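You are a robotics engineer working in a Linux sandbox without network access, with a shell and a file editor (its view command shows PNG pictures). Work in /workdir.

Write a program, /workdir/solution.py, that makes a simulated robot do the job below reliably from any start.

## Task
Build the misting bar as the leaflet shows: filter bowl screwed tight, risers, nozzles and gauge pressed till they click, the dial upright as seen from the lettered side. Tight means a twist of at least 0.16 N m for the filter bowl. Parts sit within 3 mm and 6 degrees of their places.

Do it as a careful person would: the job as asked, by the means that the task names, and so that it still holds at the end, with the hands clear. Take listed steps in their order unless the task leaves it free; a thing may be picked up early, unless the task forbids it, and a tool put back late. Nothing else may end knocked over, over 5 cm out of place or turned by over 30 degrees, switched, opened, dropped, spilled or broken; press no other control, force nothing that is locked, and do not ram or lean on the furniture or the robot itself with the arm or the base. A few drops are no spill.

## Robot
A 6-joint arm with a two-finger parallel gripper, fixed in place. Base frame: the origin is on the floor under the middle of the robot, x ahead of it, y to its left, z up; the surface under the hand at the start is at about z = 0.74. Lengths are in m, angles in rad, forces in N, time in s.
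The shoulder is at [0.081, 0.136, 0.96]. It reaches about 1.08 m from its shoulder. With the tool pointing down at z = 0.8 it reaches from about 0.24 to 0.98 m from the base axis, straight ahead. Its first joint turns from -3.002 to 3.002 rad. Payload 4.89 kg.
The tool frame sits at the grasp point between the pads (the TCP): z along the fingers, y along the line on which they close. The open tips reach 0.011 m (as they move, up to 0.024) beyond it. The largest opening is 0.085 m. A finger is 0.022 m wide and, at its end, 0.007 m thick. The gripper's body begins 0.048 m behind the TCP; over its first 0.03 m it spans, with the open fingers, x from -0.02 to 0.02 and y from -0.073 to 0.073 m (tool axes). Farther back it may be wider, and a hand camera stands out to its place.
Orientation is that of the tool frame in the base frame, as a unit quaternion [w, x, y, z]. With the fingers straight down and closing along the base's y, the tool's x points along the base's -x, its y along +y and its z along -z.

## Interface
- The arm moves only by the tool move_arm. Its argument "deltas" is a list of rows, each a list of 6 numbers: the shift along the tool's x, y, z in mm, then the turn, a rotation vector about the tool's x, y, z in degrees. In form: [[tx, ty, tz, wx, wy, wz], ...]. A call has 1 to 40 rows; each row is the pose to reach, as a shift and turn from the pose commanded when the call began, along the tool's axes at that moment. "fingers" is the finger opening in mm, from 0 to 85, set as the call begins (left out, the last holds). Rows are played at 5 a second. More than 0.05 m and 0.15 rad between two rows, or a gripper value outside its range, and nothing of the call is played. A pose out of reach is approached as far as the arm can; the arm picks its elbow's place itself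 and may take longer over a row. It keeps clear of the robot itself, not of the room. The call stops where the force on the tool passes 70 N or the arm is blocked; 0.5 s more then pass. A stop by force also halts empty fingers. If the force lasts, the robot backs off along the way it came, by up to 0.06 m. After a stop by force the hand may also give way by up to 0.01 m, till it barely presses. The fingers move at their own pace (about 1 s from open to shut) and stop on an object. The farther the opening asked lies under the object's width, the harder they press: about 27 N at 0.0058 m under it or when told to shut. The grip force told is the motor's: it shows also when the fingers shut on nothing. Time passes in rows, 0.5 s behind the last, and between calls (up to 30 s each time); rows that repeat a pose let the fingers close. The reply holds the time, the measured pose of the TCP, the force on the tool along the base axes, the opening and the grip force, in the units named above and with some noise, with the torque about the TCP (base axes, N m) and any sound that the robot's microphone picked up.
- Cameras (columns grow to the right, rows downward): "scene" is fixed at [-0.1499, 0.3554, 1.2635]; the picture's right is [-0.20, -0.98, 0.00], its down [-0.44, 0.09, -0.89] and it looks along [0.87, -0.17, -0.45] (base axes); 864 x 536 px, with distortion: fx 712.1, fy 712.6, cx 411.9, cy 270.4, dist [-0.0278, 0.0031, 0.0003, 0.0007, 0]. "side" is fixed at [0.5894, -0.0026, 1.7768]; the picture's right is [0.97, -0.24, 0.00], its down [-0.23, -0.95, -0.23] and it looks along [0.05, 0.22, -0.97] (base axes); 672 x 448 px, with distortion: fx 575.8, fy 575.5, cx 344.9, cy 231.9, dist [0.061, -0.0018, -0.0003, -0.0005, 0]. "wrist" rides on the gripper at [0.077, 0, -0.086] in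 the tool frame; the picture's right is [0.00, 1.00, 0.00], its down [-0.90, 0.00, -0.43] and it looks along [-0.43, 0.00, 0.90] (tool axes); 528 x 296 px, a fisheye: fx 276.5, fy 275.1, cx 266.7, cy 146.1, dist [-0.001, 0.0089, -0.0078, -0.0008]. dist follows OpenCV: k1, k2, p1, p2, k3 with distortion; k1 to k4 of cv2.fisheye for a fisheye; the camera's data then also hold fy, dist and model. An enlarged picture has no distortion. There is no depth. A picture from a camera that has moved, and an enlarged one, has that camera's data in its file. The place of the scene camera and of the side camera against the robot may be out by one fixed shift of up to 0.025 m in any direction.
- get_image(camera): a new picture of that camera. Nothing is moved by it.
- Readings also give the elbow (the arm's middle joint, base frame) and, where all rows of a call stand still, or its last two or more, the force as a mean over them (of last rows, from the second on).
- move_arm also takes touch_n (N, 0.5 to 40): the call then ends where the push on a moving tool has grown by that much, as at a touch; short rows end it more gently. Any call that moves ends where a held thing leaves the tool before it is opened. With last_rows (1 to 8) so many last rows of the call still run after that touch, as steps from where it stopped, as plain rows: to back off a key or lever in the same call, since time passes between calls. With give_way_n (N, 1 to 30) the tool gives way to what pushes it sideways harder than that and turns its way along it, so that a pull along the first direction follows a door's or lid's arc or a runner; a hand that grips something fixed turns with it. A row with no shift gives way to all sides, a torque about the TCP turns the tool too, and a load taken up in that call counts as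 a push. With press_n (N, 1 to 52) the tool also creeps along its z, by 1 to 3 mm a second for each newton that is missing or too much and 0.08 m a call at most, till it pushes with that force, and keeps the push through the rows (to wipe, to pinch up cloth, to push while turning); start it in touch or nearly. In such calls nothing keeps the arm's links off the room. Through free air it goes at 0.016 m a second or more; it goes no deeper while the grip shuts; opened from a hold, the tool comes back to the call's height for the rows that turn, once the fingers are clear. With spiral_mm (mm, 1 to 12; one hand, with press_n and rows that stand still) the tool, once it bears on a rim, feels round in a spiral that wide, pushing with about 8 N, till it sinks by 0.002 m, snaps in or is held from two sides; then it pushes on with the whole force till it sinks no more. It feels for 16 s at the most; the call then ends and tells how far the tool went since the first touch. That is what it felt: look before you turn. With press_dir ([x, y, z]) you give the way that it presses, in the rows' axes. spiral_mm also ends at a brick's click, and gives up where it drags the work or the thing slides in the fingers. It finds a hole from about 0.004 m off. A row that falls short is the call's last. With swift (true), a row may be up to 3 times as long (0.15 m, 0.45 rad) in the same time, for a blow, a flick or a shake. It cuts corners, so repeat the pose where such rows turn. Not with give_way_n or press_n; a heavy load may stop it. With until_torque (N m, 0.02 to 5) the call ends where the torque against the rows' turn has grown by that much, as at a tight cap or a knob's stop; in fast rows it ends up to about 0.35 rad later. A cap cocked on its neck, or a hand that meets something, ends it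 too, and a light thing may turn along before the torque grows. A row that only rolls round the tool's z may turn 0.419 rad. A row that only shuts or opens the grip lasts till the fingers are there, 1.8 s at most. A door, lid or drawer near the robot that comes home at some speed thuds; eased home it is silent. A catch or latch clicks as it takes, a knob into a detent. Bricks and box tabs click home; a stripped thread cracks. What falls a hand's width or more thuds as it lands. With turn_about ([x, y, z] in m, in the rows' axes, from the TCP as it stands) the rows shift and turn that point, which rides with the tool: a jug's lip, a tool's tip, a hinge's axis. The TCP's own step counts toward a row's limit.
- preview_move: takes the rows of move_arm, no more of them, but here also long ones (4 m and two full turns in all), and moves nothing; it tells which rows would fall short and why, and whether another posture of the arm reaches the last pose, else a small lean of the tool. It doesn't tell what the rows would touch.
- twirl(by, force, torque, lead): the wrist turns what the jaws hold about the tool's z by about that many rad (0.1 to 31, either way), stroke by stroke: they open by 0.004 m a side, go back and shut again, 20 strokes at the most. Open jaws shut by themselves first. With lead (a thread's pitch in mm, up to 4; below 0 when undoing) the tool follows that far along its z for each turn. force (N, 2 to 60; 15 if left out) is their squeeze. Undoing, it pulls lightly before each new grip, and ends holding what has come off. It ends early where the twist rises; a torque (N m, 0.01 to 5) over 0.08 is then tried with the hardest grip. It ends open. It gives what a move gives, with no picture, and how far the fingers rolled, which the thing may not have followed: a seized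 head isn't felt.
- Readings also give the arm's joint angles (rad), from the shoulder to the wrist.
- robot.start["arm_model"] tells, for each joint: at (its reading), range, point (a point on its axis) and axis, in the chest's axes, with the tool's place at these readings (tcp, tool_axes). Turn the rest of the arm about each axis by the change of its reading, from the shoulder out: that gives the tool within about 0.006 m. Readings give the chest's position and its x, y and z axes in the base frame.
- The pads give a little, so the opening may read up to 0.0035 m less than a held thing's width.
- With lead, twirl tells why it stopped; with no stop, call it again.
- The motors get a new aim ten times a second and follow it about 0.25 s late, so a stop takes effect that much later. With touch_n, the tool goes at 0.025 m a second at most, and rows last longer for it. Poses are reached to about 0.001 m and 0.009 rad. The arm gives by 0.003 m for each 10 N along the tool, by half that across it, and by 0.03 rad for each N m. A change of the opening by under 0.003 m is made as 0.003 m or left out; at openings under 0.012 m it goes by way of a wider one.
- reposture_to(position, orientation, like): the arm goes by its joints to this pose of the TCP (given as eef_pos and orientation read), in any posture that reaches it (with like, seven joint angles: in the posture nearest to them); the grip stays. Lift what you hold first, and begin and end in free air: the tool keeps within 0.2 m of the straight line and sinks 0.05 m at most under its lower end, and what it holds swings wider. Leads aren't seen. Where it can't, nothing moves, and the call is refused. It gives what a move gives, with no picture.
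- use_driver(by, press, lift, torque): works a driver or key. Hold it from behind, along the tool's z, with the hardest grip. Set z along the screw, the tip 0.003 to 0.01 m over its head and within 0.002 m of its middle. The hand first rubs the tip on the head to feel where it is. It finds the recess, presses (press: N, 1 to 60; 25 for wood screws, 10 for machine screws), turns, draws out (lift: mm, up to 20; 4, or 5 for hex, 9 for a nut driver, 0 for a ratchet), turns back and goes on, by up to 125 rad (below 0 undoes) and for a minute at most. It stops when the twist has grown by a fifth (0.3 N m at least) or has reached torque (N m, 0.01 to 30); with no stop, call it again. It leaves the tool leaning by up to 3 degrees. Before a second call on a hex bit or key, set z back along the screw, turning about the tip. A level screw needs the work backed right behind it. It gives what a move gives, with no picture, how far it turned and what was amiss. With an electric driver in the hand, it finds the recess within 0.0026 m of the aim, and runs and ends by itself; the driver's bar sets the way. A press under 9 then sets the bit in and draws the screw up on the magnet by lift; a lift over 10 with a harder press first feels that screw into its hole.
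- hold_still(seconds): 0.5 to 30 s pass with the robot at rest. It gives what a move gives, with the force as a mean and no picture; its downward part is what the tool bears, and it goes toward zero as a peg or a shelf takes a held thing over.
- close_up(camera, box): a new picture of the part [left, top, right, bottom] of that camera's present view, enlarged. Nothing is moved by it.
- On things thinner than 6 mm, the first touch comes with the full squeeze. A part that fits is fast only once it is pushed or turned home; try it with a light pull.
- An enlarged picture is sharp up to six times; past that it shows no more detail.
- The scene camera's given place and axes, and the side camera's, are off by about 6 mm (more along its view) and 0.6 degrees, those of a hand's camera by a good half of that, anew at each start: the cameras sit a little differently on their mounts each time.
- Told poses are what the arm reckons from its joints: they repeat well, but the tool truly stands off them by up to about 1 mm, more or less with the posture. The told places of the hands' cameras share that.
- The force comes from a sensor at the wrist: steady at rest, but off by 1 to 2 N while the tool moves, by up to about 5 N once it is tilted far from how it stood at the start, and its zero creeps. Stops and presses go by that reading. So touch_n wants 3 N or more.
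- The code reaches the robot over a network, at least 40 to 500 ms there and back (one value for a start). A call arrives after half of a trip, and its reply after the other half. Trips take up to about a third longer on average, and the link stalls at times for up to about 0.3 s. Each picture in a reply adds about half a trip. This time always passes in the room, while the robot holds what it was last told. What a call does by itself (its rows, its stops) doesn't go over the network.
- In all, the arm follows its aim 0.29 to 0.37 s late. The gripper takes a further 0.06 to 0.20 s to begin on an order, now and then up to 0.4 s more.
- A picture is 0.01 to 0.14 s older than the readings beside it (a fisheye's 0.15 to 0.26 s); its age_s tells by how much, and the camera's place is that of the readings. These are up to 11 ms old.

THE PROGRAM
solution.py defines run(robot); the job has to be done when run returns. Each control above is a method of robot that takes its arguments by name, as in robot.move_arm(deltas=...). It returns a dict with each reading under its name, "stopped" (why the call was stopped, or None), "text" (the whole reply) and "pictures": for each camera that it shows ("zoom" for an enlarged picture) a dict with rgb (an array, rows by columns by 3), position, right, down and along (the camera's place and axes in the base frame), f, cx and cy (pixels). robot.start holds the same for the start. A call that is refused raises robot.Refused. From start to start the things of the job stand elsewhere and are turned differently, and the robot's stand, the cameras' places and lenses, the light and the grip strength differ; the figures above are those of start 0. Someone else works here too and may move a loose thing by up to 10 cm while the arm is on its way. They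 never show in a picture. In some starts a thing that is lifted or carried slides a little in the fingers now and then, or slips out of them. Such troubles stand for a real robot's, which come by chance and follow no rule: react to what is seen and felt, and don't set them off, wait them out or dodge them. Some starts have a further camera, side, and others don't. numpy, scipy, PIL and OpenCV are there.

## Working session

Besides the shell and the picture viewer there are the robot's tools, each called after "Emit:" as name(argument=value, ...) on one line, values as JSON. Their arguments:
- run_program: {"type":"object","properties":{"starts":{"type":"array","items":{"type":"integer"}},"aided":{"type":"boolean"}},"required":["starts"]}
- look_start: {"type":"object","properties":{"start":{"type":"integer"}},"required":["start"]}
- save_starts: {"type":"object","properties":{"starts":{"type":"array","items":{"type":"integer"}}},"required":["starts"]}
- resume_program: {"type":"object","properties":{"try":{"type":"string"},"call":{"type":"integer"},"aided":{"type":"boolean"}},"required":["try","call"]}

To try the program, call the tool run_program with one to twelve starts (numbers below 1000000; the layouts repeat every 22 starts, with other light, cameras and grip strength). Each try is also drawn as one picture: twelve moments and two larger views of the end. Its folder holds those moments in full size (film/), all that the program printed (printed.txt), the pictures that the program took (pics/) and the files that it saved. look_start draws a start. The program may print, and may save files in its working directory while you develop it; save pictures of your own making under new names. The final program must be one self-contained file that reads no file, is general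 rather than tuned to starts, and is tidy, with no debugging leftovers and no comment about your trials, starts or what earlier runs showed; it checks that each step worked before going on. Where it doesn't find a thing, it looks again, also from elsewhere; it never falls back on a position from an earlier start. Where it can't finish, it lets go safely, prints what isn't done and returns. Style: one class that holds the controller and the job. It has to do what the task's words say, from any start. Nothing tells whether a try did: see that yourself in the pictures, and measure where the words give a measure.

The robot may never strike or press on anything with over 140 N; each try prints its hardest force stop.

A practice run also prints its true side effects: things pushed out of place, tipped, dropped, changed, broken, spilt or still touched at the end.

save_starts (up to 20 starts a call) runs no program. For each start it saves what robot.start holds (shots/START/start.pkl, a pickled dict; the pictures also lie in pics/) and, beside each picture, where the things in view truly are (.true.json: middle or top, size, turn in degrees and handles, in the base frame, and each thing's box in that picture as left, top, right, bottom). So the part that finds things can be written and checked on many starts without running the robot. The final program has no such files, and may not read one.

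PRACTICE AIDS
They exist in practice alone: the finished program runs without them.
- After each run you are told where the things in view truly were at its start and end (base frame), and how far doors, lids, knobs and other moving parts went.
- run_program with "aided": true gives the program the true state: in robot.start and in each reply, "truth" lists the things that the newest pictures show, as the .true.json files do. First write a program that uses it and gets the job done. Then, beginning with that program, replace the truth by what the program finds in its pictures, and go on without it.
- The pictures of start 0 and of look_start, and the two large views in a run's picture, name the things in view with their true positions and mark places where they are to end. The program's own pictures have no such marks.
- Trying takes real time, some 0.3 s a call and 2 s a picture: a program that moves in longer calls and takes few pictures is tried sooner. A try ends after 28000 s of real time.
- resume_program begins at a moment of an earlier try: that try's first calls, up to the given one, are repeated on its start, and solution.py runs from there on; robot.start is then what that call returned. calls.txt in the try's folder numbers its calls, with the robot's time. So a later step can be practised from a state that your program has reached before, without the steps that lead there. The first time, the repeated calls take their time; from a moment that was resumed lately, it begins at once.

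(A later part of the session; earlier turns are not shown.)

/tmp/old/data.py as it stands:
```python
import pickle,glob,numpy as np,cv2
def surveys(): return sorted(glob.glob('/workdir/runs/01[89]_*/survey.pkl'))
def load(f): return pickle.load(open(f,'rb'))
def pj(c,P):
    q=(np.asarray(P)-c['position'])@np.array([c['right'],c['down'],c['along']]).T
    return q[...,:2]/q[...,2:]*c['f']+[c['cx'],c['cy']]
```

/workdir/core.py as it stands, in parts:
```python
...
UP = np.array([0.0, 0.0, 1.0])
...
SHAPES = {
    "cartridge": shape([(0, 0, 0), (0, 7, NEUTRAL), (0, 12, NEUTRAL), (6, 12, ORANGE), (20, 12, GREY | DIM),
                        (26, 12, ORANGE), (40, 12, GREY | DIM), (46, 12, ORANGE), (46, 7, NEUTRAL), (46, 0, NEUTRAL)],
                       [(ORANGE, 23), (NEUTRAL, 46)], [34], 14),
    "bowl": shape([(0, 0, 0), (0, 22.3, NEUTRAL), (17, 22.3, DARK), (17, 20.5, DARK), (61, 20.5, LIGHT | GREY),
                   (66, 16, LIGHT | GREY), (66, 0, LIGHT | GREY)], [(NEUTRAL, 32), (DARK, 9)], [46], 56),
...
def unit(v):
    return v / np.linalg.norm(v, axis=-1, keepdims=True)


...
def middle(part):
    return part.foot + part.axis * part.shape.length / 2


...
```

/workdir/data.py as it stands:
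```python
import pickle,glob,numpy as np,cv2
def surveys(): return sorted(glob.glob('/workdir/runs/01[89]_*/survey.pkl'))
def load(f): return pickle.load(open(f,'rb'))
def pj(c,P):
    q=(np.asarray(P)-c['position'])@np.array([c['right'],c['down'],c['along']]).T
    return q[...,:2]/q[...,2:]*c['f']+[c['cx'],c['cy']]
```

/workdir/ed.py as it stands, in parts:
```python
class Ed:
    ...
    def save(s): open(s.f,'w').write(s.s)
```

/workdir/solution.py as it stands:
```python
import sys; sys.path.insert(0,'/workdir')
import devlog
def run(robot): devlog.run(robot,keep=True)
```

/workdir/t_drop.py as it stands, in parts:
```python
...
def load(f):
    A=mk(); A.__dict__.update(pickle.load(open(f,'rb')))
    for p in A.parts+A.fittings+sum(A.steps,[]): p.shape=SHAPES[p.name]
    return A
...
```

```bash
cd /workdir; cat show.sh; ./show.sh 043_start1341 262 298 | cut -c1-230; ./show.sh 043_start1385 286 316 | cut -c1-230
```

```text
#!/bin/bash
# show.sh run a b
python3 - "$@" <<'Q'
import sys,re
r,a,b=sys.argv[1],int(sys.argv[2]),int(sys.argv[3]); n=0; prev=None
for l in open(f'/workdir/runs/{r}/log.txt'):
    m=re.match(r' +#(\d+)',l)
    if m: n=int(m[1])
    if n>b: break
    if n>=a:
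        l=re.sub(' +',' ',l.rstrip()).replace('[ ','[').replace(' ]',']').replace("'",'')
        if not re.match(r' > (locate|pick|clasp|insert|bring|secure|release)$',l): print(l[:200])
Q
 #262 t582 n11 {fingers: 85.0} [-44. -85.4 88.7] F [-0.1 0. 0.9] Tz 0.03 w 84.8
 #264 t584 n3 {fingers: 85.0} [-87.6 -72.6 108.6] F [0.5 -0.1 0.4] Tz -0.01 w 84.8
 study red nozzle foot[-39. -67.9 10.9] ax[-0.27 -0.96 -0.] sc0.84 err[1.3 1.8 -0.4] 0d
 plan merit 0.19 phi 60 tilt 30 open 36 0.1s
 #266 t587 n3 {fingers: 35.6} [-44.7 -89.3 88.7] F [0.3 0.1 0.6] Tz -0.01 w 35.5
 #267 t590 n13 {touch_n: 6.0} [-45. -89.1 28.7] F [0. -0.2 0.8] Tz 0.03 w 35.5
 #268 t592 n1 {fingers: 0.0} [-45. -89.1 28.6] F [0.1 -0.2 0.6] Tz 0.02 w 21.8
 #269 t595 n10 {touch_n: 8.0} [-45.2 -88.9 63.2] F [0.6 -0.3 0.1] Tz -0.02 w 21.8
 #270 t602 n30 [-93. -18. 158.] F [-0.3 -1.4 0.8] Tz 0.17 w 21.1
 grip red nozzle foot[-97.4 -0.9 136.] ax[0. 0. 1.] sc0.84 was err[0.1 2. -1.2] 0d moved [0. 0. 0.] phi 60.2 err[0.1 2. -1.2] 0d | still 0.91 best 0.91 err[1.3 0.3 -1.1] 1d
 #272 t605 n3 [-93.1 -17.9 146.1] F [-0.7 -1.6 0.4] Tz 0.22 w 21.1
 #273 t607 n10 {touch_n: 5.0} [-93.2 -17.8 137.2] F [0. -1.6 1.5] Tz 0.19 w 21.1 STOP 6: touch
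 #274 t608 n5 {press_n: 7.0} [-93.5 -17.5 136.4] F [0.4 -1.5 5.9] Tz 0.17 w 21.1
 #275 t612 n5 {press_n: 7.0, spiral_mm: 4.0} [-93.5 -18. 129.] F [-0.1 -1.7 1.3] Tz 0.21 w 21.1 STOP 5: it sank and bears again, or is held from two sides {the tool went since the first touch: [-0.000
 #276 t614 n8 {press_n: 22.0} [-93.5 -18.4 128.4] F [1.1 -1.5 21.4] Tz 0.2 w 21.1
 #277 t616 n8 {press_n: 28.0} [-93.8 -18.8 121.3] F [1.6 1. 23.5] Tz 0.28 w 21.1
 > captive
 #278 t618 n1 [-94.1 -19. 121.4] F [3.1 -4.6 11.7] Tz 0.22 w 21.1
 #279 t619 n1 [-94.2 -18.7 121.6] F [0.5 -2.4 4.] Tz 0.23 w 21.1
 #280 t620 n3 [-94. -18.4 123.1] F [-0.4 -1. -1.6] Tz 0.15 w 21.1
 #281 t622 n2 [-93. -18.3 125.1] F [3. 4. 3.4] Tz 0.34 w 21.1
 #282 t623 n2 [-92.9 -18.4 125.1] F [3.2 4.2 3.7] Tz 0.28 w 21.1
 #283 t625 n4 [-94.7 -18.8 125.] F [-2. -6.6 2.9] Tz 0.07 w 21.1
 #284 t626 n2 [-94.7 -18.8 125.] F [-2. -6.4 3.2] Tz 0.03 w 21.1
 #285 t627 n2 [-94.2 -18.7 124.6] F [-0.4 -2.6 2.8] Tz 0.22 w 21.1
 #286 t629 n2 [-94.1 -18.6 124.8] F [-0.3 -1.7 1.2] Tz 0.15 w 21.1
 #287 t630 n2 [-94. -18.7 123.6] F [-0.4 -1.6 5.1] Tz 0.2 w 21.1
 #288 t631 n1 [-93.9 -18.8 123.4] F [2.2 -2.5 3.5] Tz 0.19 w 21.1
 #289 t633 n1 {fingers: 31.6} [-94. -18.7 123.5] F [-0.7 -1.1 0.4] Tz 0.19 w 32.0
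 #290 t635 n6 [-93.5 -18.9 202.2] F [-0.5 -1.3 0.2] Tz 0.16 w 32.0
 #291 t637 n1 {fingers: 85.0} [-93.5 -18.9 202.4] F [-0.7 -0.9 -0.1] Tz 0.14 w 85.1
 #293 t639 n3 {fingers: 85.0} [-49.8 -8.1 221.6] F [-0.2 -0.7 1.] Tz 0.1 w 85.1
 study red nozzle foot[-96.7 -3.7 104.7] ax[0.03 -0.12 0.99] sc0.76 err[1.3 -1.3 -1.6] 9d
 ! secure it is not in its seat
 > back_off
 #295 t648 n37 {fingers: 85.0} [-104.9 -73.8 212.] F [0.4 -0.1 0.6] Tz -0.04 w 85.1
 #297 t656 n31 {fingers: 85.0} [-11.4 -134. 184.1] F [-0.3 -1. 0.1] Tz 0.1 w 85.1
 register 0.64
REMEASURE [0. -0.1 0.] 0.04 truth (array([-1.2, 0.4]), -135.0, np.float64(-135.04)) 17
 plan merit 0.65 phi -15 tilt 8 open 36 0.4s
 #287 t651 n3 {fingers: 35.6} [-260.4 7. 88.3] F [-0.6 -0.7 1.] Tz -0.04 w 36.1
 #288 t654 n12 {touch_n: 6.0} [-260.4 7.7 28.] F [-1.2 -0.7 1.4] Tz -0.07 w 36.1
 #289 t656 n1 {fingers: 0.0} [-260.4 7.7 28.2] F [-1.3 -0.8 1.3] Tz -0.08 w 21.6
 #290 t659 n10 {touch_n: 8.0} [-260.3 7.5 62.9] F [-1.3 -0.4 0.2] Tz -0.08 w 21.6
 #291 t664 n19 [7.4 -17.8 173.5] F [-0.5 1.7 -0.6] Tz -0.05 w 21.6
 grip yellow nozzle foot[12.8 -1.4 151.1] ax[-0. 0. 1.] sc0.95 was err[0.3 0.1 -0.3] 0d moved [0. 0. 0.] phi -60.0 err[0.3 0.1 -0.3] 0d | still 0.92 best 0.92 err[-0.4 -0.9 -0.2] 0d
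 #293 t666 n3 [7.3 -18.1 161.3] F [0.8 3.1 -0.3] Tz -0.26 w 21.6
 #294 t668 n10 {touch_n: 5.0} [7.2 -17.7 152.6] F [0.4 2. -0.4] Tz -0.15 w 21.6 STOP 6: touch
 #295 t670 n5 {press_n: 7.0} [7.2 -17.9 144.5] F [1.2 2.2 9.4] Tz -0.21 w 21.6
 #296 t673 n8 {press_n: 22.0} [7.1 -18.9 142.4] F [-0.7 4.9 21.8] Tz -0.14 w 21.6
 #297 t675 n8 {press_n: 28.0} [6.5 -18.6 137.7] F [1.2 4.7 26.5] Tz -0.08 w 21.6
 > captive
 #298 t676 n1 [6.3 -18.9 137.7] F [3.5 -0.1 14.] Tz -0.18 w 21.6
 #299 t678 n1 [6.5 -18.7 137.9] F [2.9 0.8 7.1] Tz -0.12 w 21.6
 #300 t679 n1 [6.5 -18.6 138.1] F [3. 0.9 3.] Tz -0.13 w 21.6
 #301 t680 n3 [6.7 -19.1 140.8] F [0.8 1.4 -0.5] Tz -0.17 w 21.6
 #302 t682 n2 [4.3 -19.1 141.3] F [-0.6 0.6 0.9] Tz -0.3 w 21.6
 #303 t683 n2 [4.2 -19.1 141.3] F [-0.5 0.5 1.] Tz -0.33 w 21.6
 #304 t684 n4 [7.5 -19.9 140.8] F [2.6 4.4 -0.3] Tz -0.01 w 21.6
 #305 t686 n2 [7.5 -19.9 140.8] F [2.6 4.4 -0.2] Tz -0.01 w 21.6
 #306 t687 n2 [6.9 -19. 140.7] F [1.7 3.4 0.3] Tz -0.17 w 21.6
 #307 t688 n2 [6.8 -19. 140.7] F [1.1 2.2 -1.] Tz -0.19 w 21.6
 #308 t690 n2 [6.5 -18.9 139.4] F [2.1 2.1 1.9] Tz -0.23 w 21.6
 #309 t691 n1 {fingers: 31.6} [6.6 -19. 138.] F [1.1 2.7 -0.4] Tz -0.26 w 31.7
 #310 t693 n5 [6.8 -19.6 197.8] F [0.2 2.8 -0.4] Tz -0.18 w 31.7
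 #311 t695 n1 {fingers: 85.0} [6.8 -19.6 197.7] F [0.4 3. -0.9] Tz -0.22 w 84.7
 #313 t697 n3 {fingers: 85.0} [-36.2 -5.6 218.1] F [0.8 2.2 -0.7] Tz -0.22 w 84.7
 study yellow nozzle foot[12.3 -0.1 121.2] ax[-0.1 -0.32 0.94] sc0.86 err[-0.2 -0.7 0.] 1d
 ! secure it is not in its seat
 > back_off
 #315 t702 n16 {fingers: 85.0} [-105.2 -74.2 213.] F [1.5 1.6 -0.8] Tz -0.14 w 84.7
```

```bash
cd /workdir; cat t_noz.py; python3 t_noz.py 043 | cut -c1-200; python3 t_noz.py 030 | cut -c1-200
```

```text
import re,sys,glob
import numpy as np
for f in sorted(sum((glob.glob(f'runs/{r}_start*/log.txt') for r in sys.argv[1:]),[])):
    L=open(f).read().split('\n'); name=None
    for i,l in enumerate(L):
        if l.startswith('INSTALL'): name=' '.join(l.split()[1:3])
        if name and 'nozzle' in name and "'touch_n': 5.0" in l:
            z=lambda l: float(re.search(r'\} \[([^\]]*)\]',l)[1].split()[2]) if '} [' in l else float(re.search(r'n\d+ +\[([^\]]*)\]',l)[1].split()[2])
            g=[x for x in L[i-6:i] if ' grip ' in x][-1:]
            z0=z(L[i-1]) # at entry+8
            out=[]
            for m in L[i:i+6]:
                if '#' not in m: continue
                if 'press_n' in m or 'touch_n' in m:
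                    out.append(f"{re.search(r'{([^}]*)}',m)[1].split(':')[1].strip()[:4]}:{z(m)-z0+28:.1f}{'*' if 'snap' in m or 'click' in m else ''}")
            e=re.search(r'phi (\S+) err\[([^\]]*)\] (\S+)',g[0]) if g else None
            print(f.split('/')[1][0:3],f.split('start')[1][:-8],name[0],*out,e and (e[1],' '.join(e[2].split()),e[3]))
043 1047 r 5.0:9.0 7.0:5.6 22.0:-1.4* ('-60.0', '0.9 -0.8 -0.7', '1d')
043 1047 y 5.0:6.6 7.0:5.3 22.0:-0.8* ('59.9', '0.6 0.5 -1.3', '3d')
043 1047 b 5.0:7.2 7.0:5.8 22.0:-0.6* ('60.1', '0.6 0.1 -0.4', '2d')
043 1047 g 5.0:10.5 7.0:10.5 22.0:3.8 28.0:-0.7* ('74.8', '0.8 -0.9 -1.1', '5d')
043 1201 r 5.0:18.3 7.0:10.8 22.0:5.3 28.0:4.6 ('-59.8', '0.6 1.7 -0.8', '2d')
043 1201 r 5.0:10.2 7.0:6.3 22.0:-0.3* ('-0.1', '0.2 0.3 -0.8', '0d')
043 1201 y 5.0:7.6 7.0:6.8 22.0:0.1* ('60.1', '0.4 1. 0.7', '3d')
043 1201 b 5.0:7.5 7.0:6.1 22.0:0.3* ('60.0', '0.2 0.6 1.3', '2d')
043 1201 g 5.0:17.8 7.0:10.6 22.0:10.3 28.0:7.6 ('74.9', '-1.5 0.6 -0.9', '0d')
043 1201 g 5.0:19.8 7.0:19.3 7.0,:6.1 22.0:-1.1* ('-0.1', '-0.1 -0. -0.1', '1d')
043 1275 r 5.0:11.2 7.0:9.3 22.0:0.3* ('60.1', '0.8 1. 0.2', '1d')
043 1275 y 5.0:7.0 7.0:5.5 22.0:-0.7* ('-60.1', '0.9 1.2 0.4', '0d')
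043 1275 b 5.0:8.0 7.0:7.3 22.0:0.2* ('-60.1', '0.7 0.7 0.9', '0d')
043 1275 g 5.0:7.5 7.0:7.8 22.0:0.2* ('-74.9', '1.2 0.6 0.2', '0d')
043 1311 r 5.0:7.7 7.0:8.6 22.0:0.5* ('-59.8', '1. 0.7 -0.3', '0d')
043 1311 y 5.0:8.1 7.0:7.4 22.0:1.3* ('75.1', '-1.3 0.1 -0.9', '2d')
043 1311 b 5.0:18.8 7.0:15.9 7.0,:4.9 22.0:-0.6* ('-60.3', '1.6 0.7 -0.7', '2d')
043 1311 g 5.0:10.4 7.0:8.0 22.0:0.6* ('-74.9', '-0.8 0.8 -1.5', '0d')
043 1341 r 5.0:19.1 7.0:18.3 7.0,:10.9 22.0:10.3 28.0:3.2 ('60.2', '0.1 2. -1.2', '0d')
043 1341 r 5.0:9.9 7.0:7.9 22.0:0.4* ('-14.9', '1.4 -0.3 0.', '0d')
043 1341 y 5.0:7.8 7.0:8.5 22.0:0.4* ('-59.9', '0.9 1.1 0.7', '0d')
043 1341 b 5.0:12.4 7.0:12.1 22.0:1.3* ('-60.1', '0.6 0.3 2.2', '0d')
043 1341 g 5.0:20.0 7.0:19.0 7.0,:5.8 22.0:0.0* ('-74.8', '-0.3 0.6 -0.3', '0d')
043 1385 r 5.0:18.9 7.0:11.2 22.0:0.2* ('59.9', '-0.7 1.2 -0.6', '0d')
043 1385 y 5.0:19.3 7.0:11.2 22.0:9.1 28.0:4.4 ('-60.0', '0.3 0.1 -0.3', '0d')
043 1385 y 5.0:6.8 7.0:5.4 22.0:-0.1* ('0.1', '0.9 -1.5 -0.7', '1d')
043 1385 b 5.0:18.5 7.0:11.6 22.0:-1.1* ('-60.0', '-0. 0.2 -0.4', '1d')
043 1385 g 5.0:10.8 7.0:7.9 22.0:0.1* ('-74.9', '0. -0.2 -0.4', '0d')
043 993 r 5.0:7.2 7.0:6.4 22.0:0.0* ('60.2', '-0.2 0.1 -2.4', '2d')
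043 993 y 5.0:20.3 7.0:17.7 7.0,:6.2 22.0:0.5* ('59.6', '-1.4 -0.4 -0.', '0d')
043 993 b 5.0:9.9 7.0:9.1 22.0:-0.1* ('75.0', '-0.8 -1.6 -1.2', '0d')
043 993 g 5.0:21.9 7.0:21.7 7.0,:6.8 22.0:1.2* ('75.1', '-2.4 -2.4 -0.4', '3d')
030 301 r 5.0:6.4 7.0:3.9 22.0:-1.2* ('-60.1', '0.2 0.2 0.6', '1d')
030 301 y 5.0:7.1 7.0:5.1 22.0:-0.3* ('-60.1', '-0.7 0.2 0.3', '0d')
030 301 b 5.0:5.9 7.0:3.9 22.0:-1.1* ('75.1', '0.1 0.2 0.1', '1d')
030 301 g 5.0:7.5 7.0:4.5 22.0:-0.2* ('-75.2', '-0.1 -0.1 -0.1', '0d')
030 304 r 5.0:11.2 7.0:9.4 22.0:0.2* ('-60.1', '-0.4 1.3 -0.2', '0d')
030 304 y 5.0:11.9 7.0:11.6 22.0:1.2* ('-74.9', '0.1 0.9 0.6', '1d')
030 304 b 5.0:10.8 7.0:10.7 22.0:0.4* ('75.0', '0.3 2.1 -0.4', '3d')
030 304 g 5.0:18.7 7.0:16.8 7.0,:5.1 22.0:-0.6* ('75.2', '0. 1.5 -0.1', '0d')
030 305 r 5.0:20.0 7.0:16.5 7.0,:6.5 22.0:0.7* ('59.7', '-0.3 1.1 -0.3', '2d')
030 305 y 5.0:18.3 7.0:10.8 22.0:-0.4* ('74.7', '0.9 0.4 -0.9', '0d')
030 305 b 5.0:20.1 7.0:17.0 7.0,:6.7 22.0:0.5* ('60.0', '-0. 1.7 0.1', '0d')
030 305 g 5.0:18.9 7.0:6.9 22.0:-0.1* ('-75.1', '1.2 0.6 -1.1', '0d')
030 306 r 5.0:19.9 7.0:12.3 22.0:5.1 28.0:-1.1 ('59.9', '0.1 1.4 0.4', '0d')
030 306 r 5.0:6.4 7.0:5.6 22.0:-0.5* ('0.0', '-0.4 0.2 -1.3', '1d')
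030 306 y 5.0:10.1 7.0:5.9 22.0:-1.1* ('-44.9', '-0.8 0.7 -2.', '0d')
030 306 b 5.0:18.7 7.0:10.8 22.0:9.7 28.0:7.1 ('-75.0', '0.1 1.4 -1.7', '0d')
030 306 b 5.0:8.3 7.0:7.2 22.0:-0.9* ('-15.2', '0.2 -0.8 -2.', '1d')
030 306 g 5.0:22.7 7.0:22.2 7.0,:8.6 22.0:2.1* ('75.0', '0.6 1.5 0.9', '1d')
030 308 r 5.0:12.4 7.0:12.3 22.0:1.5* ('60.1', '-0.5 1.4 -0.5', '0d')
030 308 y 5.0:9.3 7.0:7.8 22.0:-1.2* ('-60.1', '0.1 1.2 -2.3', '1d')
030 308 b 5.0:7.6 7.0:6.3 22.0:0.4* ('44.9', '1.4 0.9 0.2', '3d')
030 308 g 5.0:10.0 7.0:8.0 22.0:-0.6* ('-75.0', '1. 0.7 -1.2', '0d')
030 309 r 5.0:10.4 7.0:8.4 22.0:-0.2* ('-75.2', '0.8 0.7 -0.6', '0d')
030 309 y 5.0:6.6 7.0:5.4 22.0:-0.8* ('-75.1', '0.9 0.3 -0.8', '0d')
030 309 b 5.0:8.1 7.0:7.3 22.0:1.0* ('60.1', '-0.5 0.9 0.9', '3d')
030 309 g 5.0:7.8 7.0:7.7 22.0:0.6* ('-60.1', '0.6 0.8 0.6', '0d')
030 310 r 5.0:10.3 7.0:9.2 22.0:-0.3* ('60.2', '-0.2 2.7 -1.5', '2d')
030 310 y 5.0:19.9 7.0:17.6 7.0,:6.2 22.0:1.0* ('59.7', '-0. 1. -0.2', '2d')
030 310 b 5.0:10.1 7.0:8.7 22.0:-0.5* ('59.9', '1.3 1.2 -2.', '1d')
030 310 g 5.0:18.0 7.0:8.3 22.0:-0.7* ('75.1', '-0.9 0. -1.8', '0d')
030 311 r 5.0:8.8 7.0:7.7 22.0:-1.3* ('59.8', '-0.2 -0.8 -1.2', '2d')
030 311 y 5.0:9.6 7.0:8.3 22.0:0.7* ('60.0', '-1.5 0.4 0.1', '1d')
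030 311 b 5.0:7.6 7.0:8.5 22.0:0.5* ('74.9', '-0.4 -0.7 -0.6', '0d')
030 311 g 5.0:7.6 7.0:8.4 22.0:0.6* ('75.0', '-0.2 -0.6 0.', '0d')
030 312 r 5.0:19.2 7.0:14.9 7.0,:6.3 22.0:-0.4* ('-75.1', '0. 1.2 -0.9', '0d')
030 312 y 5.0:20.7 7.0:20.3 7.0,:6.3 22.0:-0.2* ('-74.8', '1.4 2.5 -2.', '3d')
030 312 b 5.0:18.0 7.0:11.5 22.0:9.8 28.0:8.4 ('-75.2', '-0.5 0.7 -1.3', '0d')
030 312 b 5.0:20.6 7.0:13.0 7.0,:8.4 22.0:1.1* ('60.1', '-0.2 1.8 1.4', '1d')
030 312 g 5.0:10.9 7.0:10.4 22.0:-0.6* ('-74.9', '0.4 1.4 -0.7', '1d')
```

```bash
cd /workdir; for v in 5 6; do grep -n -A22 "def insert" core_v$v.py | tail -11; done; grep -A24 "def insert" runs/026_start301/solution.py | tail -12; python3 t_noz.py 026 025| grep -E "7.0,|28.0|5.0:(1[5-9]|2)" | cut -c1-200
```

```text
1347-        self.clicked = False
1348-        self.lower(goal, stop, 0.003, touch_n=5)
1349-        if self.clicked or part.foot[2] - goal.foot[2] < stop + 0.007:
1350-            return
1351-        for options in ({}, {"spiral_mm": 4}):
1352-            self.press(7, 5, **options)
1353-            if self.clicked or part.foot[2] - goal.foot[2] < min(0.7 * entry, stop + 0.014):
1354-                return
1355-        raise RuntimeError("it does not go in")
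1356-
1357-    def swivel(self, part, angle, step=0.14, **options):
1389-                self.go(p + (entry + 0.02) * UP, R, self.width)
1390-        self.lower(goal, entry + 0.008, 0.006)
1391-        self.zero_load()
1392-        self.clicked, self.screwed = False, 0.0
1393-        self.lower(goal, stop, 0.003, touch_n=5)
1394-        for options in (None, {}, {"spiral_mm": 4}):
1395-            if options is not None:
1396-                self.press(7, 5, **options)
1397-            height = part.foot[2] - goal.foot[2]
1398-            if self.clicked or height < stop + 0.007:
1399-                return
025 202 g 5.0:19.0 7.0:14.8 7.0,:5.2 22.0:-0.3* ('-75.1', '0.7 1.6 -0.9', '1d')
025 203 y 5.0:16.9 7.0:14.0 7.0,:4.4 22.0:-2.0* ('-74.9', '0.4 1. -2.9', '1d')
025 203 g 5.0:20.5 7.0:17.3 7.0,:7.0 22.0:5.8 28.0:1.2* ('75.1', '0. -0.1 0.3', '2d')
025 209 y 5.0:18.8 7.0:7.7 22.0:-0.3* ('-75.0', '0.3 0.7 0.9', '0d')
025 210 r 5.0:14.0 7.0:13.7 7.0,:8.0 22.0:1.6* ('-60.0', '0.4 0.3 1.2', '2d')
025 210 y 5.0:18.9 7.0:15.7 7.0,:5.2 22.0:-1.2* ('-75.1', '0.7 1.4 -0.8', '0d')
025 210 b 5.0:19.7 7.0:12.2 22.0:11.6 28.0:9.0 ('-60.0', '0.5 0.6 -0.', '0d')
025 210 g 5.0:28.1 7.0:27.9 7.0,:27.6 ('-75.1', '0.2 -0.4 7.8', '175d')
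025 210 g 5.0:28.0 7.0:27.9 7.0,:27.8 ('-75.1', '-0. -0. 7.5', '175d')
025 210 g 5.0:18.7 7.0:10.7 22.0:0.0* ('60.2', '-0.4 1.1 -0.8', '3d')
025 212 r 5.0:22.3 7.0:16.7 7.0,:5.7 22.0:1.2* ('59.9', '0.2 1.4 0.6', '1d')
025 212 y 5.0:20.1 7.0:14.6 7.0,:5.0 22.0:-1.0* ('-74.8', '1.1 1. -1.4', '0d')
025 212 b 5.0:22.0 7.0:16.0 7.0,:5.0 22.0:-0.3* ('-75.0', '0.9 1.7 0.4', '0d')
025 212 g 5.0:21.8 7.0:16.5 7.0,:3.4 22.0:0.8* ('75.3', '0.2 2.2 0.8', '2d')
025 213 r 5.0:20.8 7.0:20.4 7.0,:12.1 22.0:1.5* ('-60.1', '-0.1 1.4 -0.1', '3d')
025 213 y 5.0:20.5 7.0:20.3 7.0,:12.5 22.0:11.5 28.0:9.5 ('-60.2', '0.8 0.9 -0.8', '0d')
025 213 b 5.0:21.9 7.0:18.7 7.0,:8.6 22.0:2.3* ('74.7', '-1.4 0.9 0.2', '3d')
025 215 y 5.0:18.5 7.0:18.4 7.0,:4.2 22.0:-1.9* ('-60.0', '1. -3.4 -2.', '2d')
025 216 y 5.0:18.4 7.0:9.9 22.0:-0.3* ('-74.9', '-0.3 1.5 -1.8', '0d')
025 217 y 5.0:20.5 7.0:20.3 7.0,:11.6 22.0:10.9 28.0:10.2 ('75.1', '-0.1 3.4 -2.', '4d')
025 217 g 5.0:10.0 7.0:9.9 22.0:4.1 28.0:-1.3* ('-75.3', '1.4 1.7 -0.9', '1d')
026 205 y 5.0:18.8 7.0:14.4 7.0,:4.2 22.0:-0.7* ('60.1', '0.6 -0. 0.2', '0d')
026 213 y 5.0:20.5 7.0:17.4 7.0,:6.8 ('-59.9', '0.6 1.2 -1.', '0d')
026 213 g 5.0:18.4 7.0:14.9 7.0,:4.6 22.0:-1.5* ('-75.0', '0.6 0.7 -3.', '1d')
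026 303 g 5.0:18.7 7.0:11.5 ('-75.1', '0.8 0.1 -0.2', '0d')
```

```bash
cd /workdir; sed -n 1394,1408p core_v6.py; for r in 026_start213 026_start303; do grep -n -B3 -A14 "'touch_n': 5.0" runs/$r/log.txt | awk '/yellow nozzle|green nozzle/{f=1} f' | sed 's/  */ /g' | cut -c1-220 | grep -A12 -m1 -E "$( [ $r = 026_start213 ] && echo 'grip yellow' || echo 'grip green')"; done
```

```text
        for options in (None, {}, {"spiral_mm": 4}):
            if options is not None:
                self.press(7, 5, **options)
            height = part.foot[2] - goal.foot[2]
            if self.clicked or height < stop + 0.007:
                return
            if options is not None and height < min(0.7 * entry, stop + 0.014):
                return self.release()
        raise RuntimeError("it does not go in")

    def swivel(self, part, angle, step=0.14, **options):
        """Turns the hand about the part's upright axis."""
        swings = turn(np.linspace(0, angle, int(abs(angle) / step) + 2)[1:, None] * UP)
        return self.play(part.foot + swings @ (self.aim[0] - part.foot), swings @ self.aim[1], **options)

478- grip yellow nozzle foot[ 13.6 0.1 149.8] ax[0.01 0. 1. ] sc0.96 was err[ 0.6 1.2 -1. ] 0d moved [0. 0. 0.] phi -59.9 err[ 0.6 1.2 -1. ] 0d | still 0.88 best 0.92 err[-0.6 -0.7 -2.5] 1d
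479- #323 t725 n2 [ 4.5 -18. 161.6] F [-0.2 0.8 1.5] Tz -0.15 w 21.7 
480: #324 t727 n10 {'touch_n': 5.0} [ 4.5 -17.6 154.1] F [0.6 1.6 2. ] Tz -0.19 w 21.7 STOP 6: touch 
481- #325 t729 n5 {'press_n': 7.0} [ 4.6 -17.7 151. ] F [0.7 0.8 1.6] Tz -0.11 w 21.7 
482- #326 t735 n5 {'press_n': 7.0, 'spiral_mm': 4.0} [ 4.9 -15.4 140.4] F [0.6 1.1 2.1] Tz -0.17 w 21.7 STOP 5: it sank and bears again, or is held from two sides {'the tool went since the first touch': [0.0015, 0.0015, 
483- > release
484- #327 t736 n1 {'fingers': 31.6} [ 4.8 -15.3 140.4] F [1. 1.1 1.1] Tz -0.13 w 31.5 
485- #328 t738 n4 [ 4.9 -15. 200.3] F [0. 0.5 1. ] Tz -0.12 w 31.5 
486- > secure
487- #329 t740 n1 {'fingers': 85.0} [ 4.9 -15. 200.3] F [0.2 1.1 0.8] Tz -0.18 w 85.1 
488- #331 t742 n3 {'fingers': 85.0} [-35.4 4.6 220.2] F [0.5 1. 1. ] Tz -0.15 w 85.1 
489- study yellow nozzle foot[ 13.3 0.5 115.9] ax[-0.02 -0.03 1. ] sc0.90 err[ 0.6 -1. -3. ] 0d
490- > push
615- grip green nozzle foot[-41.7 -0.8 180.6] ax[ 0. -0. 1.] sc0.94 was err[ 0.8 0.1 -0.2] 0d moved [0. 0. 0.] phi -75.1 err[ 0.8 0.1 -0.2] 0d | still 0.91 best 0.91 err[-0.6 -0.7 0.1] 0d
616- #423 t892 n2 [-50.8 -16.9 186.1] F [-1.2 3.4 1.3] Tz -0.32 w 21.6 
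617: #424 t894 n10 {'touch_n': 5.0} [-50.8 -17. 176.8] F [-2.1 2.7 0.6] Tz -0.36 w 21.6 STOP 6: touch 
618- #425 t896 n5 {'press_n': 7.0} [-50.8 -16.9 169.6] F [-2. 3.9 7.8] Tz -0.42 w 21.6 
619- > release
620- #426 t897 n1 [-50.8 -16.9 169.7] F [-2. 4.1 6.2] Tz -0.43 w 21.6 
621- #427 t898 n1 {'fingers': 31.6} [-50.8 -17. 169.7] F [-2.1 3.5 0.9] Tz -0.42 w 31.6 
622- #428 t900 n4 [-51.1 -15.9 226.5] F [-1.6 3.2 0.1] Tz -0.35 w 31.6 
623- > secure
624- #429 t902 n1 {'fingers': 85.0} [-51.1 -15.8 226.5] F [-1.8 3. 0.8] Tz -0.37 w 85.2 
625- #431 t904 n3 {'fingers': 85.0} [-90.7 5.8 246.9] F [-1.8 3.4 0.9] Tz -0.4 w 85.2 
626- study green nozzle foot[-43.3 -0.5 151.8] ax[-0.09 -0.26 0.96] sc0.92 err[-1.2 -1.4 -0.5] 0d
627- ! secure it is not in its seat
```

```bash
cd /workdir; export OMP_NUM_THREADS=1; cat > t_bias.py <<'E'
from dev import *
import glob,pickle,sys
np.set_printoptions(suppress=True,precision=2,linewidth=200)
rows=[]
for f in sorted(sum((glob.glob(f'runs/{r}_start*/ov/*_grip.pkl') for r in sys.argv[1:]),[])):
    d=pickle.load(open(f,'rb')); st=d['state']; p=d['before']; p.shape=SHAPES[p.name]
    if 'nozzle' not in p.name or p.axis[2]<0.98 or p.foot[2]<0.85: continue
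    T=[q for q in map(truth_part,d['truth']) if q]
    tr=[q for q in T if q.name==p.name]; rs=[q for q in T if q.name==p.name.replace('nozzle','riser')]
    if not tr or not rs: continue
    goal=[g for g in st['steps'][5] if g.name==p.name][0]
    e=middle(tr[0])-middle(p); er=middle(rs[0])-goal.foot
    R=st['R']; z=unit(R[:,2]*[1,1,0]); y=np.cross(UP,z); ax=st['grip'].axis; phi=np.degrees(np.arctan2(ax[0],-ax[2]))
    P=d['pics'][0]
    for q in (P.still,P.best): q.shape=p.shape
    es=middle(P.still)-middle(p); eb=middle(P.best)-middle(p)
    rows.append([phi,e@z*1e3,e@y*1e3,e[2]*1e3,er@z*1e3,er@y*1e3,es@z*1e3,es@y*1e3,eb@z*1e3,eb@y*1e3,eb[2]*1e3,(st['origin'][2]-0.74)*1e3])
rows=np.array(rows); rows=rows[np.abs(rows[:,1:4]).max(1)<4.5]; np.save('/tmp/bias.npy',rows)
print('phi | true-est fwd side up | riser fwd side | still fwd side | best fwd side up | z0')
for name,m in (('phi>40',rows[:,0]>40),('phi<-40',rows[:,0]<-40),('upright',np.abs(rows[:,0])<40)):
    r=rows[m]; print(name,len(r)); print(' mean',r.mean(0)); print(' std ',r.std(0))
    rel=r[:,1:3]-r[:,4:6]; print(' rel mean',rel.mean(0),'std',rel.std(0),'after still',(rel-r[:,6:8]).mean(0),(rel-r[:,6:8]).std(0),'after best',(rel-r[:,8:10]).mean(0),(rel-r[:,8:10]).std(0), 'corr z0',np.corrcoef(rel[:,0],r[:,-1])[0,1])
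E
python3 t_bias.py 024 025 026 030 043
```

```text
Traceback (most recent call last):
  File "/workdir/t_bias.py", line 11, in <module>
    goal=[g for g in st['steps'][5] if g.name==p.name][0]
                     ~~^^^^^^^^^
KeyError: 'steps'
```

```bash
cd /workdir; export OMP_NUM_THREADS=1; sed -i "s/if 'nozzle' not in p.name or/if 'steps' not in st or not hasattr(d['pics'][0],'still') or 'nozzle' not in p.name or/" t_bias.py; python3 t_bias.py 024 025 026 030 043
```

```text
phi | true-est fwd side up | riser fwd side | still fwd side | best fwd side up | z0
phi>40 44
 mean [65.64 -1.05  0.1   0.24  0.41 -0.01 -0.87 -0.16 -0.77 -0.16 -1.01 -0.86]
 std  [8.14 0.83 0.45 0.84 0.61 0.84 0.63 1.09 0.82 1.08 0.78 0.46]
 rel mean [-1.45  0.11] std [0.91 0.79] after still [-0.58  0.27] [0.78 0.89] after best [-0.68  0.27] [0.69 0.88] corr z0 0.35241401853360727
phi<-40 45
 mean [-66.92  -0.83   0.17   0.35   0.39   0.28  -0.28   0.64  -0.95   0.66  -0.68  -0.78]
 std  [8.06 0.64 0.42 1.03 0.84 0.94 0.38 0.74 0.87 0.79 0.68 0.63]
 rel mean [-1.22 -0.11] std [1.03 0.93] after still [-0.94 -0.75] [0.93 0.76] after best [-0.27 -0.77] [0.72 0.78] corr z0 0.5833251704229747
upright 10
 mean [-3.01  0.1   0.06  0.86 -0.22  0.24  0.25 -0.06  0.42 -0.04 -0.71 -0.87]
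 std  [6.02 0.84 0.62 0.68 0.85 1.   0.41 0.82 0.49 1.05 0.3  0.34]
 rel mean [ 0.32 -0.17] std [0.38 0.7 ] after still [ 0.06 -0.11] [0.44 0.6 ] after best [-0.11 -0.13] [0.61 0.74] corr z0 -0.6030109910954401/workdir/core.py:109: RuntimeWarning: invalid value encountered in divide
  return v / np.linalg.norm(v, axis=-1, keepdims=True)
```

```bash
cd /workdir; python3 - <<'E'
import numpy as np
np.set_printoptions(suppress=True,precision=2,linewidth=200)
r=np.load('/tmp/bias.npy'); r=r[np.abs(r[:,0])>40]
rel=r[:,1:3]-r[:,4:6]
for nm,cols in (('z0',[11]),('best',[8]),('still',[6]),('z0 best',[11,8])):
    X=np.column_stack([np.ones(len(r)),r[:,cols]]); c=np.linalg.lstsq(X,rel[:,0],rcond=None)[0]; print('fwd',nm,c,(rel[:,0]-X@c).std().round(2))
for nm,cols in (('best',[9]),('still',[7])):
    X=np.column_stack([np.ones(len(r)),r[:,cols]]); c=np.linalg.lstsq(X,rel[:,1],rcond=None)[0]; print('side',nm,c,(rel[:,1]-X@c).std().round(2))
print(rel.std(0), np.mean(np.linalg.norm(rel,axis=1)>1.8))
for name,v in (('a',rel-np.c_[r[:,11],0*r[:,11]]),('b',rel-np.c_[r[:,8],0*r[:,11]]),('b2',rel-np.c_[r[:,8],0.5*r[:,9]]),('ab',rel-np.c_[0.5*r[:,11]+0.7*r[:,8],0.5*r[:,9]])):
    print(name,v.mean(0),v.std(0),np.mean(np.linalg.norm(v,axis=1)>1.8))
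E
```

```text
fwd z0 [-0.62  0.88] 0.85
fwd best [-0.66  0.79] 0.71
fwd still [-0.9   0.76] 0.86
fwd z0 best [-0.21  0.64  0.7 ] 0.62
side best [-0.1  0.4] 0.76
side still [-0.1   0.41] 0.76
[0.98 0.87] 0.38202247191011235
a [-0.52  0.  ] [0.85 0.87] 0.15730337078651685
b [-0.48  0.  ] [0.74 0.87] 0.15730337078651685
b2 [-0.48 -0.13] [0.74 0.77] 0.12359550561797752
ab [-0.32 -0.13] [0.63 0.77] 0.0449438202247191
```

```bash
cd /workdir; ./show.sh 043_start1275 162 212 | cut -c1-230;  ./show.sh 043_start1275 322 345 | cut -c1-200
```

```text
 #162 t359 n3 {fingers: 85.0} [-138.4 -156.2 185.7] F [-0.2 0. 0.4] Tz 0.0 w 85.1
 study blue riser foot[-173.7 -130.3 9.8] ax[-0. -0. 1.] sc0.93 err[1.7 -0.2 0.1] 0d
 plan merit 0.97 phi -0 tilt 0 open 28 0.4s
 #164 t361 n3 {fingers: 28.0} [-174.1 -130.3 165.5] F [-0.3 -0.1 0.3] Tz 0.02 w 27.5
 #165 t365 n12 {touch_n: 6.0} [-173.4 -130.3 105.6] F [-0.7 0. 0.8] Tz 0.01 w 27.5
 #166 t366 n1 {fingers: 0.0} [-173.4 -130.4 105.6] F [-0.6 0.1 1.] Tz 0.01 w 14.1
 #167 t369 n10 {touch_n: 8.0} [-173.6 -130.7 140.3] F [-0.8 0.6 0.2] Tz -0.01 w 14.1
 #168 t371 n6 [-152.3 0.7 168.] F [-0.7 0.4 -0.2] Tz 0.01 w 12.8
 #170 t373 n3 [-136.7 -11.7 187.8] F [-0.7 -0.1 0.1] Tz 0.0 w 12.8
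 #172 t375 n3 [-151.9 -0. 167.6] F [-1.1 0.3 0.5] Tz 0.01 w 12.8
 grip blue riser foot[-145.8 7.7 73.] ax[-0.03 -0.03 1.] sc0.93 was err[-0.3 -0.2 19.5] 2d moved [10. 0. -1.2] phi 0.1 err[5. 5.5 20.3] 4d | still 0.65 best 0.81 err[5.4 5.3 20.3] 4d
 #173 t377 n2 [-156. -4.9 167.7] F [-0.1 0.2 1.] Tz 0.0 w 12.8
 #175 t379 n3 [-140.4 -16.8 188.] F [-0.1 -0.3 -0.2] Tz -0.02 w 12.8
 #177 t380 n3 [-155.5 -4.7 167.7] F [-1.3 0.2 2.8] Tz 0.0 w 12.8
 grip blue riser foot[-151.6 -0.3 72.8] ax[-0. 0. 1.] sc0.93 was err[4.7 7. 20.1] 0d moved [0. 0. 0.] phi -2.1 err[5.4 7. 20.1] 0d | still 0.77 best 0.87 err[5.5 6.2 11.4] 4d
 #178 t382 n3 [-154.8 -2.8 167.3] F [-0.8 0.9 27.9] Tz 0.01 w 12.8
 #179 t384 n12 {touch_n: 5.0} [-155.7 -3.8 157.1] F [-0.3 0. 0.8] Tz 0.02 w 12.8 STOP 6: touch
 #180 t386 n5 {press_n: 7.0} [-155.7 -4.4 157.1] F [-0.4 0.7 7.2] Tz 0.0 w 12.8
 #181 t393 n5 {press_n: 7.0, spiral_mm: 4.0} [-158.4 -6.3 143.7] F [-0.4 -0.1 0.8] Tz 0.0 w 12.8 STOP 5: it sank and bears again, or is held from two sides {the tool went since the first touch: [0.000
 ! insert it does not go in
 > back_off
 #182 t394 n2 [-158.3 -5.8 143.7] F [-2.3 3.3 24.5] Tz 0.02 w 12.8
 #183 t396 n1 {fingers: 24.0} [-158.3 -6. 143.7] F [-0.6 -0.3 0.4] Tz 0.01 w 24.0
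 #184 t398 n5 [-158.3 -6.3 192.5] F [-0.5 0. 0.3] Tz -0.01 w 24.0
 #185 t401 n12 {fingers: 85.0} [-104.5 -73.7 212.4] F [-1.6 0.6 -0.3] Tz 0.11 w 85.1
 #187 t409 n31 {fingers: 85.0} [-11.2 -133.8 184.3] F [-2.1 1.4 0.1] Tz 0.0 w 85.1
 register 0.71
REMEASURE [-0.1 -0.2 0.] 0.02 truth (array([-1.8, 0.3]), -135.0, np.float64(-135.03)) 10
 #189 t410 n1 {fingers: 85.0} [-11.2 -133.8 184.3] F [-1.9 1.3 0.] Tz -0.01 w 85.1
 #191 t412 n3 {fingers: 85.0} [22.7 -107.7 204.1] F [-1.8 1.6 0.8] Tz -0.03 w 85.1
 study blue riser foot[-152.3 -0.3 38.] ax[0. 0. 1.] sc0.06 err[40.9 24.6 72.3] 100d
 ! secure it is not where it was
 > back_off
 #193 t420 n32 {fingers: 85.0} [-105.3 -74.3 212.7] F [-1.9 0.4 0.2] Tz 0.11 w 85.1
 #195 t427 n31 {fingers: 85.0} [-11. -133.5 183.7] F [-1.5 1.4 0.3] Tz -0.02 w 85.1
 register 0.68
REMEASURE [0. 0.1 0.] -0.07 truth (array([-1.8, 0.2]), -135.0, np.float64(-135.1)) 15
 #197 t432 n18 {fingers: 85.0} [-141.8 -79.5 226.9] F [-1.4 0.8 -0.2] Tz -0.01 w 85.1
 #199 t438 n22 {fingers: 85.0} [-78.1 -1.7 229.2] F [-0.2 0.8 0.4] Tz -0.02 w 85.1
 #201 t440 n9 {fingers: 85.0} [-263.8 -11.6 212.7] F [-1.8 -0.3 0.1] Tz 0.09 w 85.1
 #203 t443 n6 {fingers: 85.0} [-182.2 -30.2 237.2] F [-1.4 0.3 0.] Tz 0.04 w 85.1
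 > take_stock
 plan merit -0.08 phi -75 tilt 25 open 28 0.2s
 #205 t448 n14 {fingers: 85.0} [-216.9 2.4 88.] F [-0.3 -0.3 0.6] Tz -0.02 w 85.1
 #207 t450 n3 {fingers: 85.0} [-249.1 -28.4 108.1] F [-0.5 -0.8 0.8] Tz -0.07 w 85.1
 study blue riser foot[-158.7 -59.9 22.2] ax[-0.68 0.71 -0.16] sc0.92 err[0.6 0.3 -0.8] 109d
 plan merit -0.03 phi -75 tilt 24 open 28 0.2s
 #209 t453 n3 {fingers: 28.0} [-217.3 1.8 88.9] F [-0.6 -0.6 0.5] Tz -0.04 w 27.5
 #210 t456 n12 {touch_n: 6.0} [-216.9 1.6 29.2] F [-0.1 -0.5 0.6] Tz -0.04 w 27.5
 #211 t458 n1 {fingers: 0.0} [-216.8 1.5 29.2] F [-0.3 -0.7 1.2] Tz -0.04 w 14.1
 #212 t461 n10 {touch_n: 8.0} [-217. 1.1 64.4] F [0.1 -0.7 0.3] Tz -0.07 w 14.1
 #322 t692 n27 {fingers: 85.0} [-44.3 -91.1 88.5] F [-2.1 0.6 0.] Tz 0.1 w 85.1
 #324 t694 n3 {fingers: 85.0} [-87.3 -78.6 108.4] F [-1.8 0.7 0.7] Tz 0.07 w 85.1
 study red nozzle foot[-45.8 -90.5 11.1] ax[0.28 0.96 0.] sc0.80 err[3. 8.3 -0.1] 180d
 plan merit 0.18 phi 105 tilt 21 open 36 VIA red nozzle foot[238.2 -183.8 10.8] ax[-0.67 -0.74 0.] sc0.00 0.4s
 #326 t702 n32 {fingers: 85.0} [-38.6 -86. 92.9] F [-0.9 0.2 0.8] Tz 0.04 w 85.1
 #328 t704 n3 {fingers: 85.0} [3.5 -97.8 113.2] F [-0.9 0.7 0.6] Tz -0.01 w 85.1
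 study red nozzle foot[-38.3 -69.1 10.9] ax[-0.28 -0.96 0.] sc0.94 err[2.1 0.6 -0.3] 0d
 plan merit 0.11 phi 60 tilt 30 open 36 0.1s
 #330 t711 n27 {fingers: 35.6} [-43.2 -85.9 87.8] F [-2. 0.8 -0.1] Tz 0.1 w 35.6
 #331 t714 n12 {touch_n: 6.0} [-43.1 -85.7 42.2] F [-2. 1.3 1.6] Tz 0.1 w 35.6 STOP 11: touch
 ! clasp the fingers met something
 ! pick the fingers met something
 > back_off
 #332 t716 n5 [-43.4 -86. 102.2] F [-2. 0.6 0.3] Tz 0.1 w 35.6
 plan merit 0.15 phi 60 tilt 30 open 36 0.1s
 #333 t717 n2 {fingers: 85.0} [-43.1 -85.6 87.7] F [-1.7 0.4 0.3] Tz 0.11 w 85.1
 #335 t719 n3 {fingers: 85.0} [-86.3 -72.9 107.9] F [-1.6 0.1 0.3] Tz 0.1 w 85.1
 study red nozzle foot[-17.4 -87.3 11.9] ax[-0.04 0.98 0.2] sc0.56 err[-3.8 4. 3.7] 80d
 plan merit 0.69 phi 105 tilt 26 open 36 VIA red nozzle foot[238.2 -183.8 10.8] ax[-0.67 -0.74 0.] sc0.00 0.2s
 #337 t726 n27 {fingers: 85.0} [-17.5 -83.1 90.] F [-1.8 0.6 0.7] Tz 0.07 w 85.1
 #339 t728 n3 {fingers: 85.0} [27.9 -81.1 110.1] F [-1.5 0.8 0.4] Tz 0.04 w 85.1
 study red nozzle foot[-10.6 -61. 10.8] ax[-0.15 -0.99 0.] sc0.95 err[1.4 0.5 -0.4] 90d
 plan merit 0.19 phi 60 tilt 30 open 36 0.1s
 #341 t736 n31 {fingers: 85.0} [-14.1 -82.8 88.5] F [-2. 0.9 0.9] Tz 0.07 w 85.1
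 #343 t737 n3 {fingers: 85.0} [-58.1 -76.4 108.1] F [-2.1 0.3 0.3] Tz 0.1 w 85.1
 study red nozzle foot[-11.5 -60.8 10.8] ax[-0.15 -0.99 -0.] sc0.87 err[0.5 0.7 -0.4] 89d
 plan merit 0.20 phi 60 tilt 30 open 36 0.1s
 #345 t740 n3 {fingers: 35.6} [-14.6 -82.7 88.1] F [-2. 0.8 0.6] Tz 0.09 w 36.1
```

```bash
cd /workdir; python3 - <<'E'
import re,glob
import numpy as np
for f in sorted(glob.glob('runs/0[2-4]*_start*/log.txt')):
    n=0
    for l in open(f):
        m=re.match(r' +#(\d+)',l)
        if m: n=int(m[1]); w=re.search(r' w (\S+)',l)[1]
        m=re.search(r' grip (.*?) foot.*was err\[([^\]]*)\] (\d+)d moved \[([^\]]*)\] phi (\S+) err\[([^\]]*)\] (\d+)d',l)
        if m:
            e=np.array(m[2].split(),float); a=np.array(m[6].split(),float)
            if np.abs(e).max()>3.5 or 6<int(m[3])<80: print(f[5:-8],n,m[1],'w',w,'phi',m[5],'was',e,m[3],'now',a,m[7])
E
```

```text
022_start1 184 gauge w 39.4 phi -15.1 was [-1.2  1.4  7. ] 2 now [-1.3  1.3  0.1] 2
022_start1 230 red riser w 14.0 phi 0.1 was [-1.8  0.1  5.6] 0 now [-0.6  0.4 -1. ] 1
022_start1 392 yellow nozzle w 21.5 phi -60.1 was [-1.8 -1.6  6.4] 175 now [-1.8 -1.6  6.4] 175
022_start1 399 yellow nozzle w 21.5 phi -60.1 was [-1.6 -1.4  6.3] 175 now [-1.6 -1.4  6.3] 175
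024_start21 137 gauge w 39.2 phi 0.1 was [-0.2  0.2  4.7] 0 now [-0.2  0.2  4.7] 0
024_start3 58 bowl w 40.7 phi 90.1 was [ 0.3  0.4 -0.1] 22 now [ 0.3  0.4 -0.1] 22
024_start8 138 gauge w 39.3 phi -45.1 was [-1.   0.2  0.1] 40 now [-1.   0.2  0.1] 40
025_start205 119 bowl w 41.2 phi 14.8 was [-1.9  1.5  2.5] 18 now [-1.9  1.5  2.5] 18
025_start205 126 bowl w 40.5 phi 14.8 was [7.9 4.3 8.4] 44 now [7.9 4.3 8.4] 44
025_start207 58 bowl w 40.8 phi 89.9 was [-0.1 -0.2  0.4] 8 now [-0.1 -0.2  0.4] 8
025_start210 58 bowl w 40.9 phi -104.7 was [-0.3 -0.2  0.5] 78 now [-0.3 -0.2  0.5] 78
025_start210 374 green nozzle w 21.7 phi -75.1 was [ 0.2 -0.4  7.8] 175 now [ 0.2 -0.4  7.8] 175
025_start210 381 green nozzle w 21.7 phi -75.1 was [-0.  -0.   7.5] 175 now [-0.  -0.   7.5] 175
025_start210 388 green nozzle w 21.7 phi -75.1 was [ 5.8 -6.3  0.2] 174 now [ 5.8 -6.3  0.2] 174
025_start212 58 bowl w 40.9 phi 105.0 was [ 0.   0.3 -0.8] 7 now [ 0.   0.3 -0.8] 7
025_start217 58 bowl w 39.6 phi 105.1 was [ 0.4  0.5 14.7] 133 now [ 0.4  0.5 14.7] 133
025_start217 296 red nozzle w 21.5 phi 90.3 was [ 0.3  0.4 -1.2] 65 now [ 0.3  0.4 -1.2] 65
026_start205 284 red nozzle w 21.6 phi 104.9 was [ 0.1  0.9 -0.4] 74 now [ 0.1  0.9 -0.4] 74
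026_start209 238 strainer w 12.0 phi 17.1 was [7.9 4.5 1.1] 4 now [17.8  9.9 -4.5] 22
026_start209 240 strainer w 12.0 phi -4.1 was [ 14.7   7.9 -11.9] 20 now [ 28.1  15.1 -14.4] 28
026_start209 242 strainer w 12.0 phi -19.8 was [ 26.9   5.6 -21.7] 36 now [ 44.6   9.7 -27.2] 41
026_start209 245 strainer w 12.0 phi -33.4 was [ 35.9   8.6 -37.4] 49 now [-33.4   5.6  60.3] 17
026_start209 247 strainer w 12.0 phi -50.0 was [ 43.7  -1.1 -57.1] 66 now [ 12.   -0.1 -47.7] 67
026_start209 249 strainer w 12.0 phi -22.8 was [ 31.8   7.5 -37.5] 39 now [-41.2   3.6  43.5] 16
026_start209 251 strainer w 12.0 phi -39.2 was [ 27.8  -1.5 -69.7] 55 now [-39.2   0.   41.6] 14
026_start209 254 strainer w 12.0 phi -53.0 was [ 97.8  19.  -31.6] 64 now [ 97.8  19.  -31.6] 64
026_start210 58 bowl w 40.9 phi -105.1 was [-0.5 -0.8 -0.3] 76 now [-0.5 -0.8 -0.3] 76
026_start213 110 gauge w 41.4 phi 30.0 was [-2.5 -0.2 -2. ] 9 now [-2.5 -0.2 -2. ] 9
026_start213 115 gauge w 39.9 phi 30.0 was [-1.6 -1.7 -4.7] 6 now [-1.6 -1.7 -4.7] 6
026_start301 212 strainer w 11.9 phi 13.8 was [ 5.   3.7 -7.3] 2 now [ 15.2  11.  -12.5] 20
026_start301 214 strainer w 11.9 phi -4.5 was [ 10.6   8.  -17. ] 20 now [ 22.1  16.3 -35. ] 37
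026_start301 216 strainer w 11.9 phi -26.5 was [ 12.5   1.1 -42.9] 42 now [ 12.5   1.1 -42.9] 42
026_start302 58 bowl w 40.8 phi 90.0 was [-0.6  0.4 -0.4] 34 now [-0.6  0.4 -0.4] 34
027_start210 305 green riser w 12.9 phi 59.9 was [-3.7 -0.4 -0.5] 5 now [-0.7 -0.3 -0.5] 2
030_start301 110 gauge w 42.1 phi 30.2 was [-2.8  0.4 -0.2] 9 now [-2.8  0.4 -0.2] 9
030_start308 58 bowl w 40.8 phi 104.9 was [-1.1 -1.3 -1.2] 18 now [-1.1 -1.3 -1.2] 18
043_start1275 172 blue riser w 12.8 phi 0.1 was [-0.3 -0.2 19.5] 2 now [ 5.   5.5 20.3] 4
043_start1275 177 blue riser w 12.8 phi -2.1 was [ 4.7  7.  20.1] 0 now [ 5.4  7.  20.1] 0
043_start1311 331 blue nozzle w 21.7 phi 104.8 was [-0.  -1.2 -1.8] 48 now [-0.  -1.2 -1.8] 48
043_start1341 118 gauge w 39.0 phi -0.1 was [-0.2 -0.4  5.3] 2 now [0.9 0.3 0.4] 2
043_start993 284 red nozzle w 21.7 phi 90.1 was [ 0.4  0.3 -1.2] 37 now [ 0.4  0.3 -1.2] 37
043_start993 320 yellow nozzle w 21.1 phi 90.0 was [ 1.   1.7 -4.6] 94 now [ 1.   1.7 -4.6] 94
```

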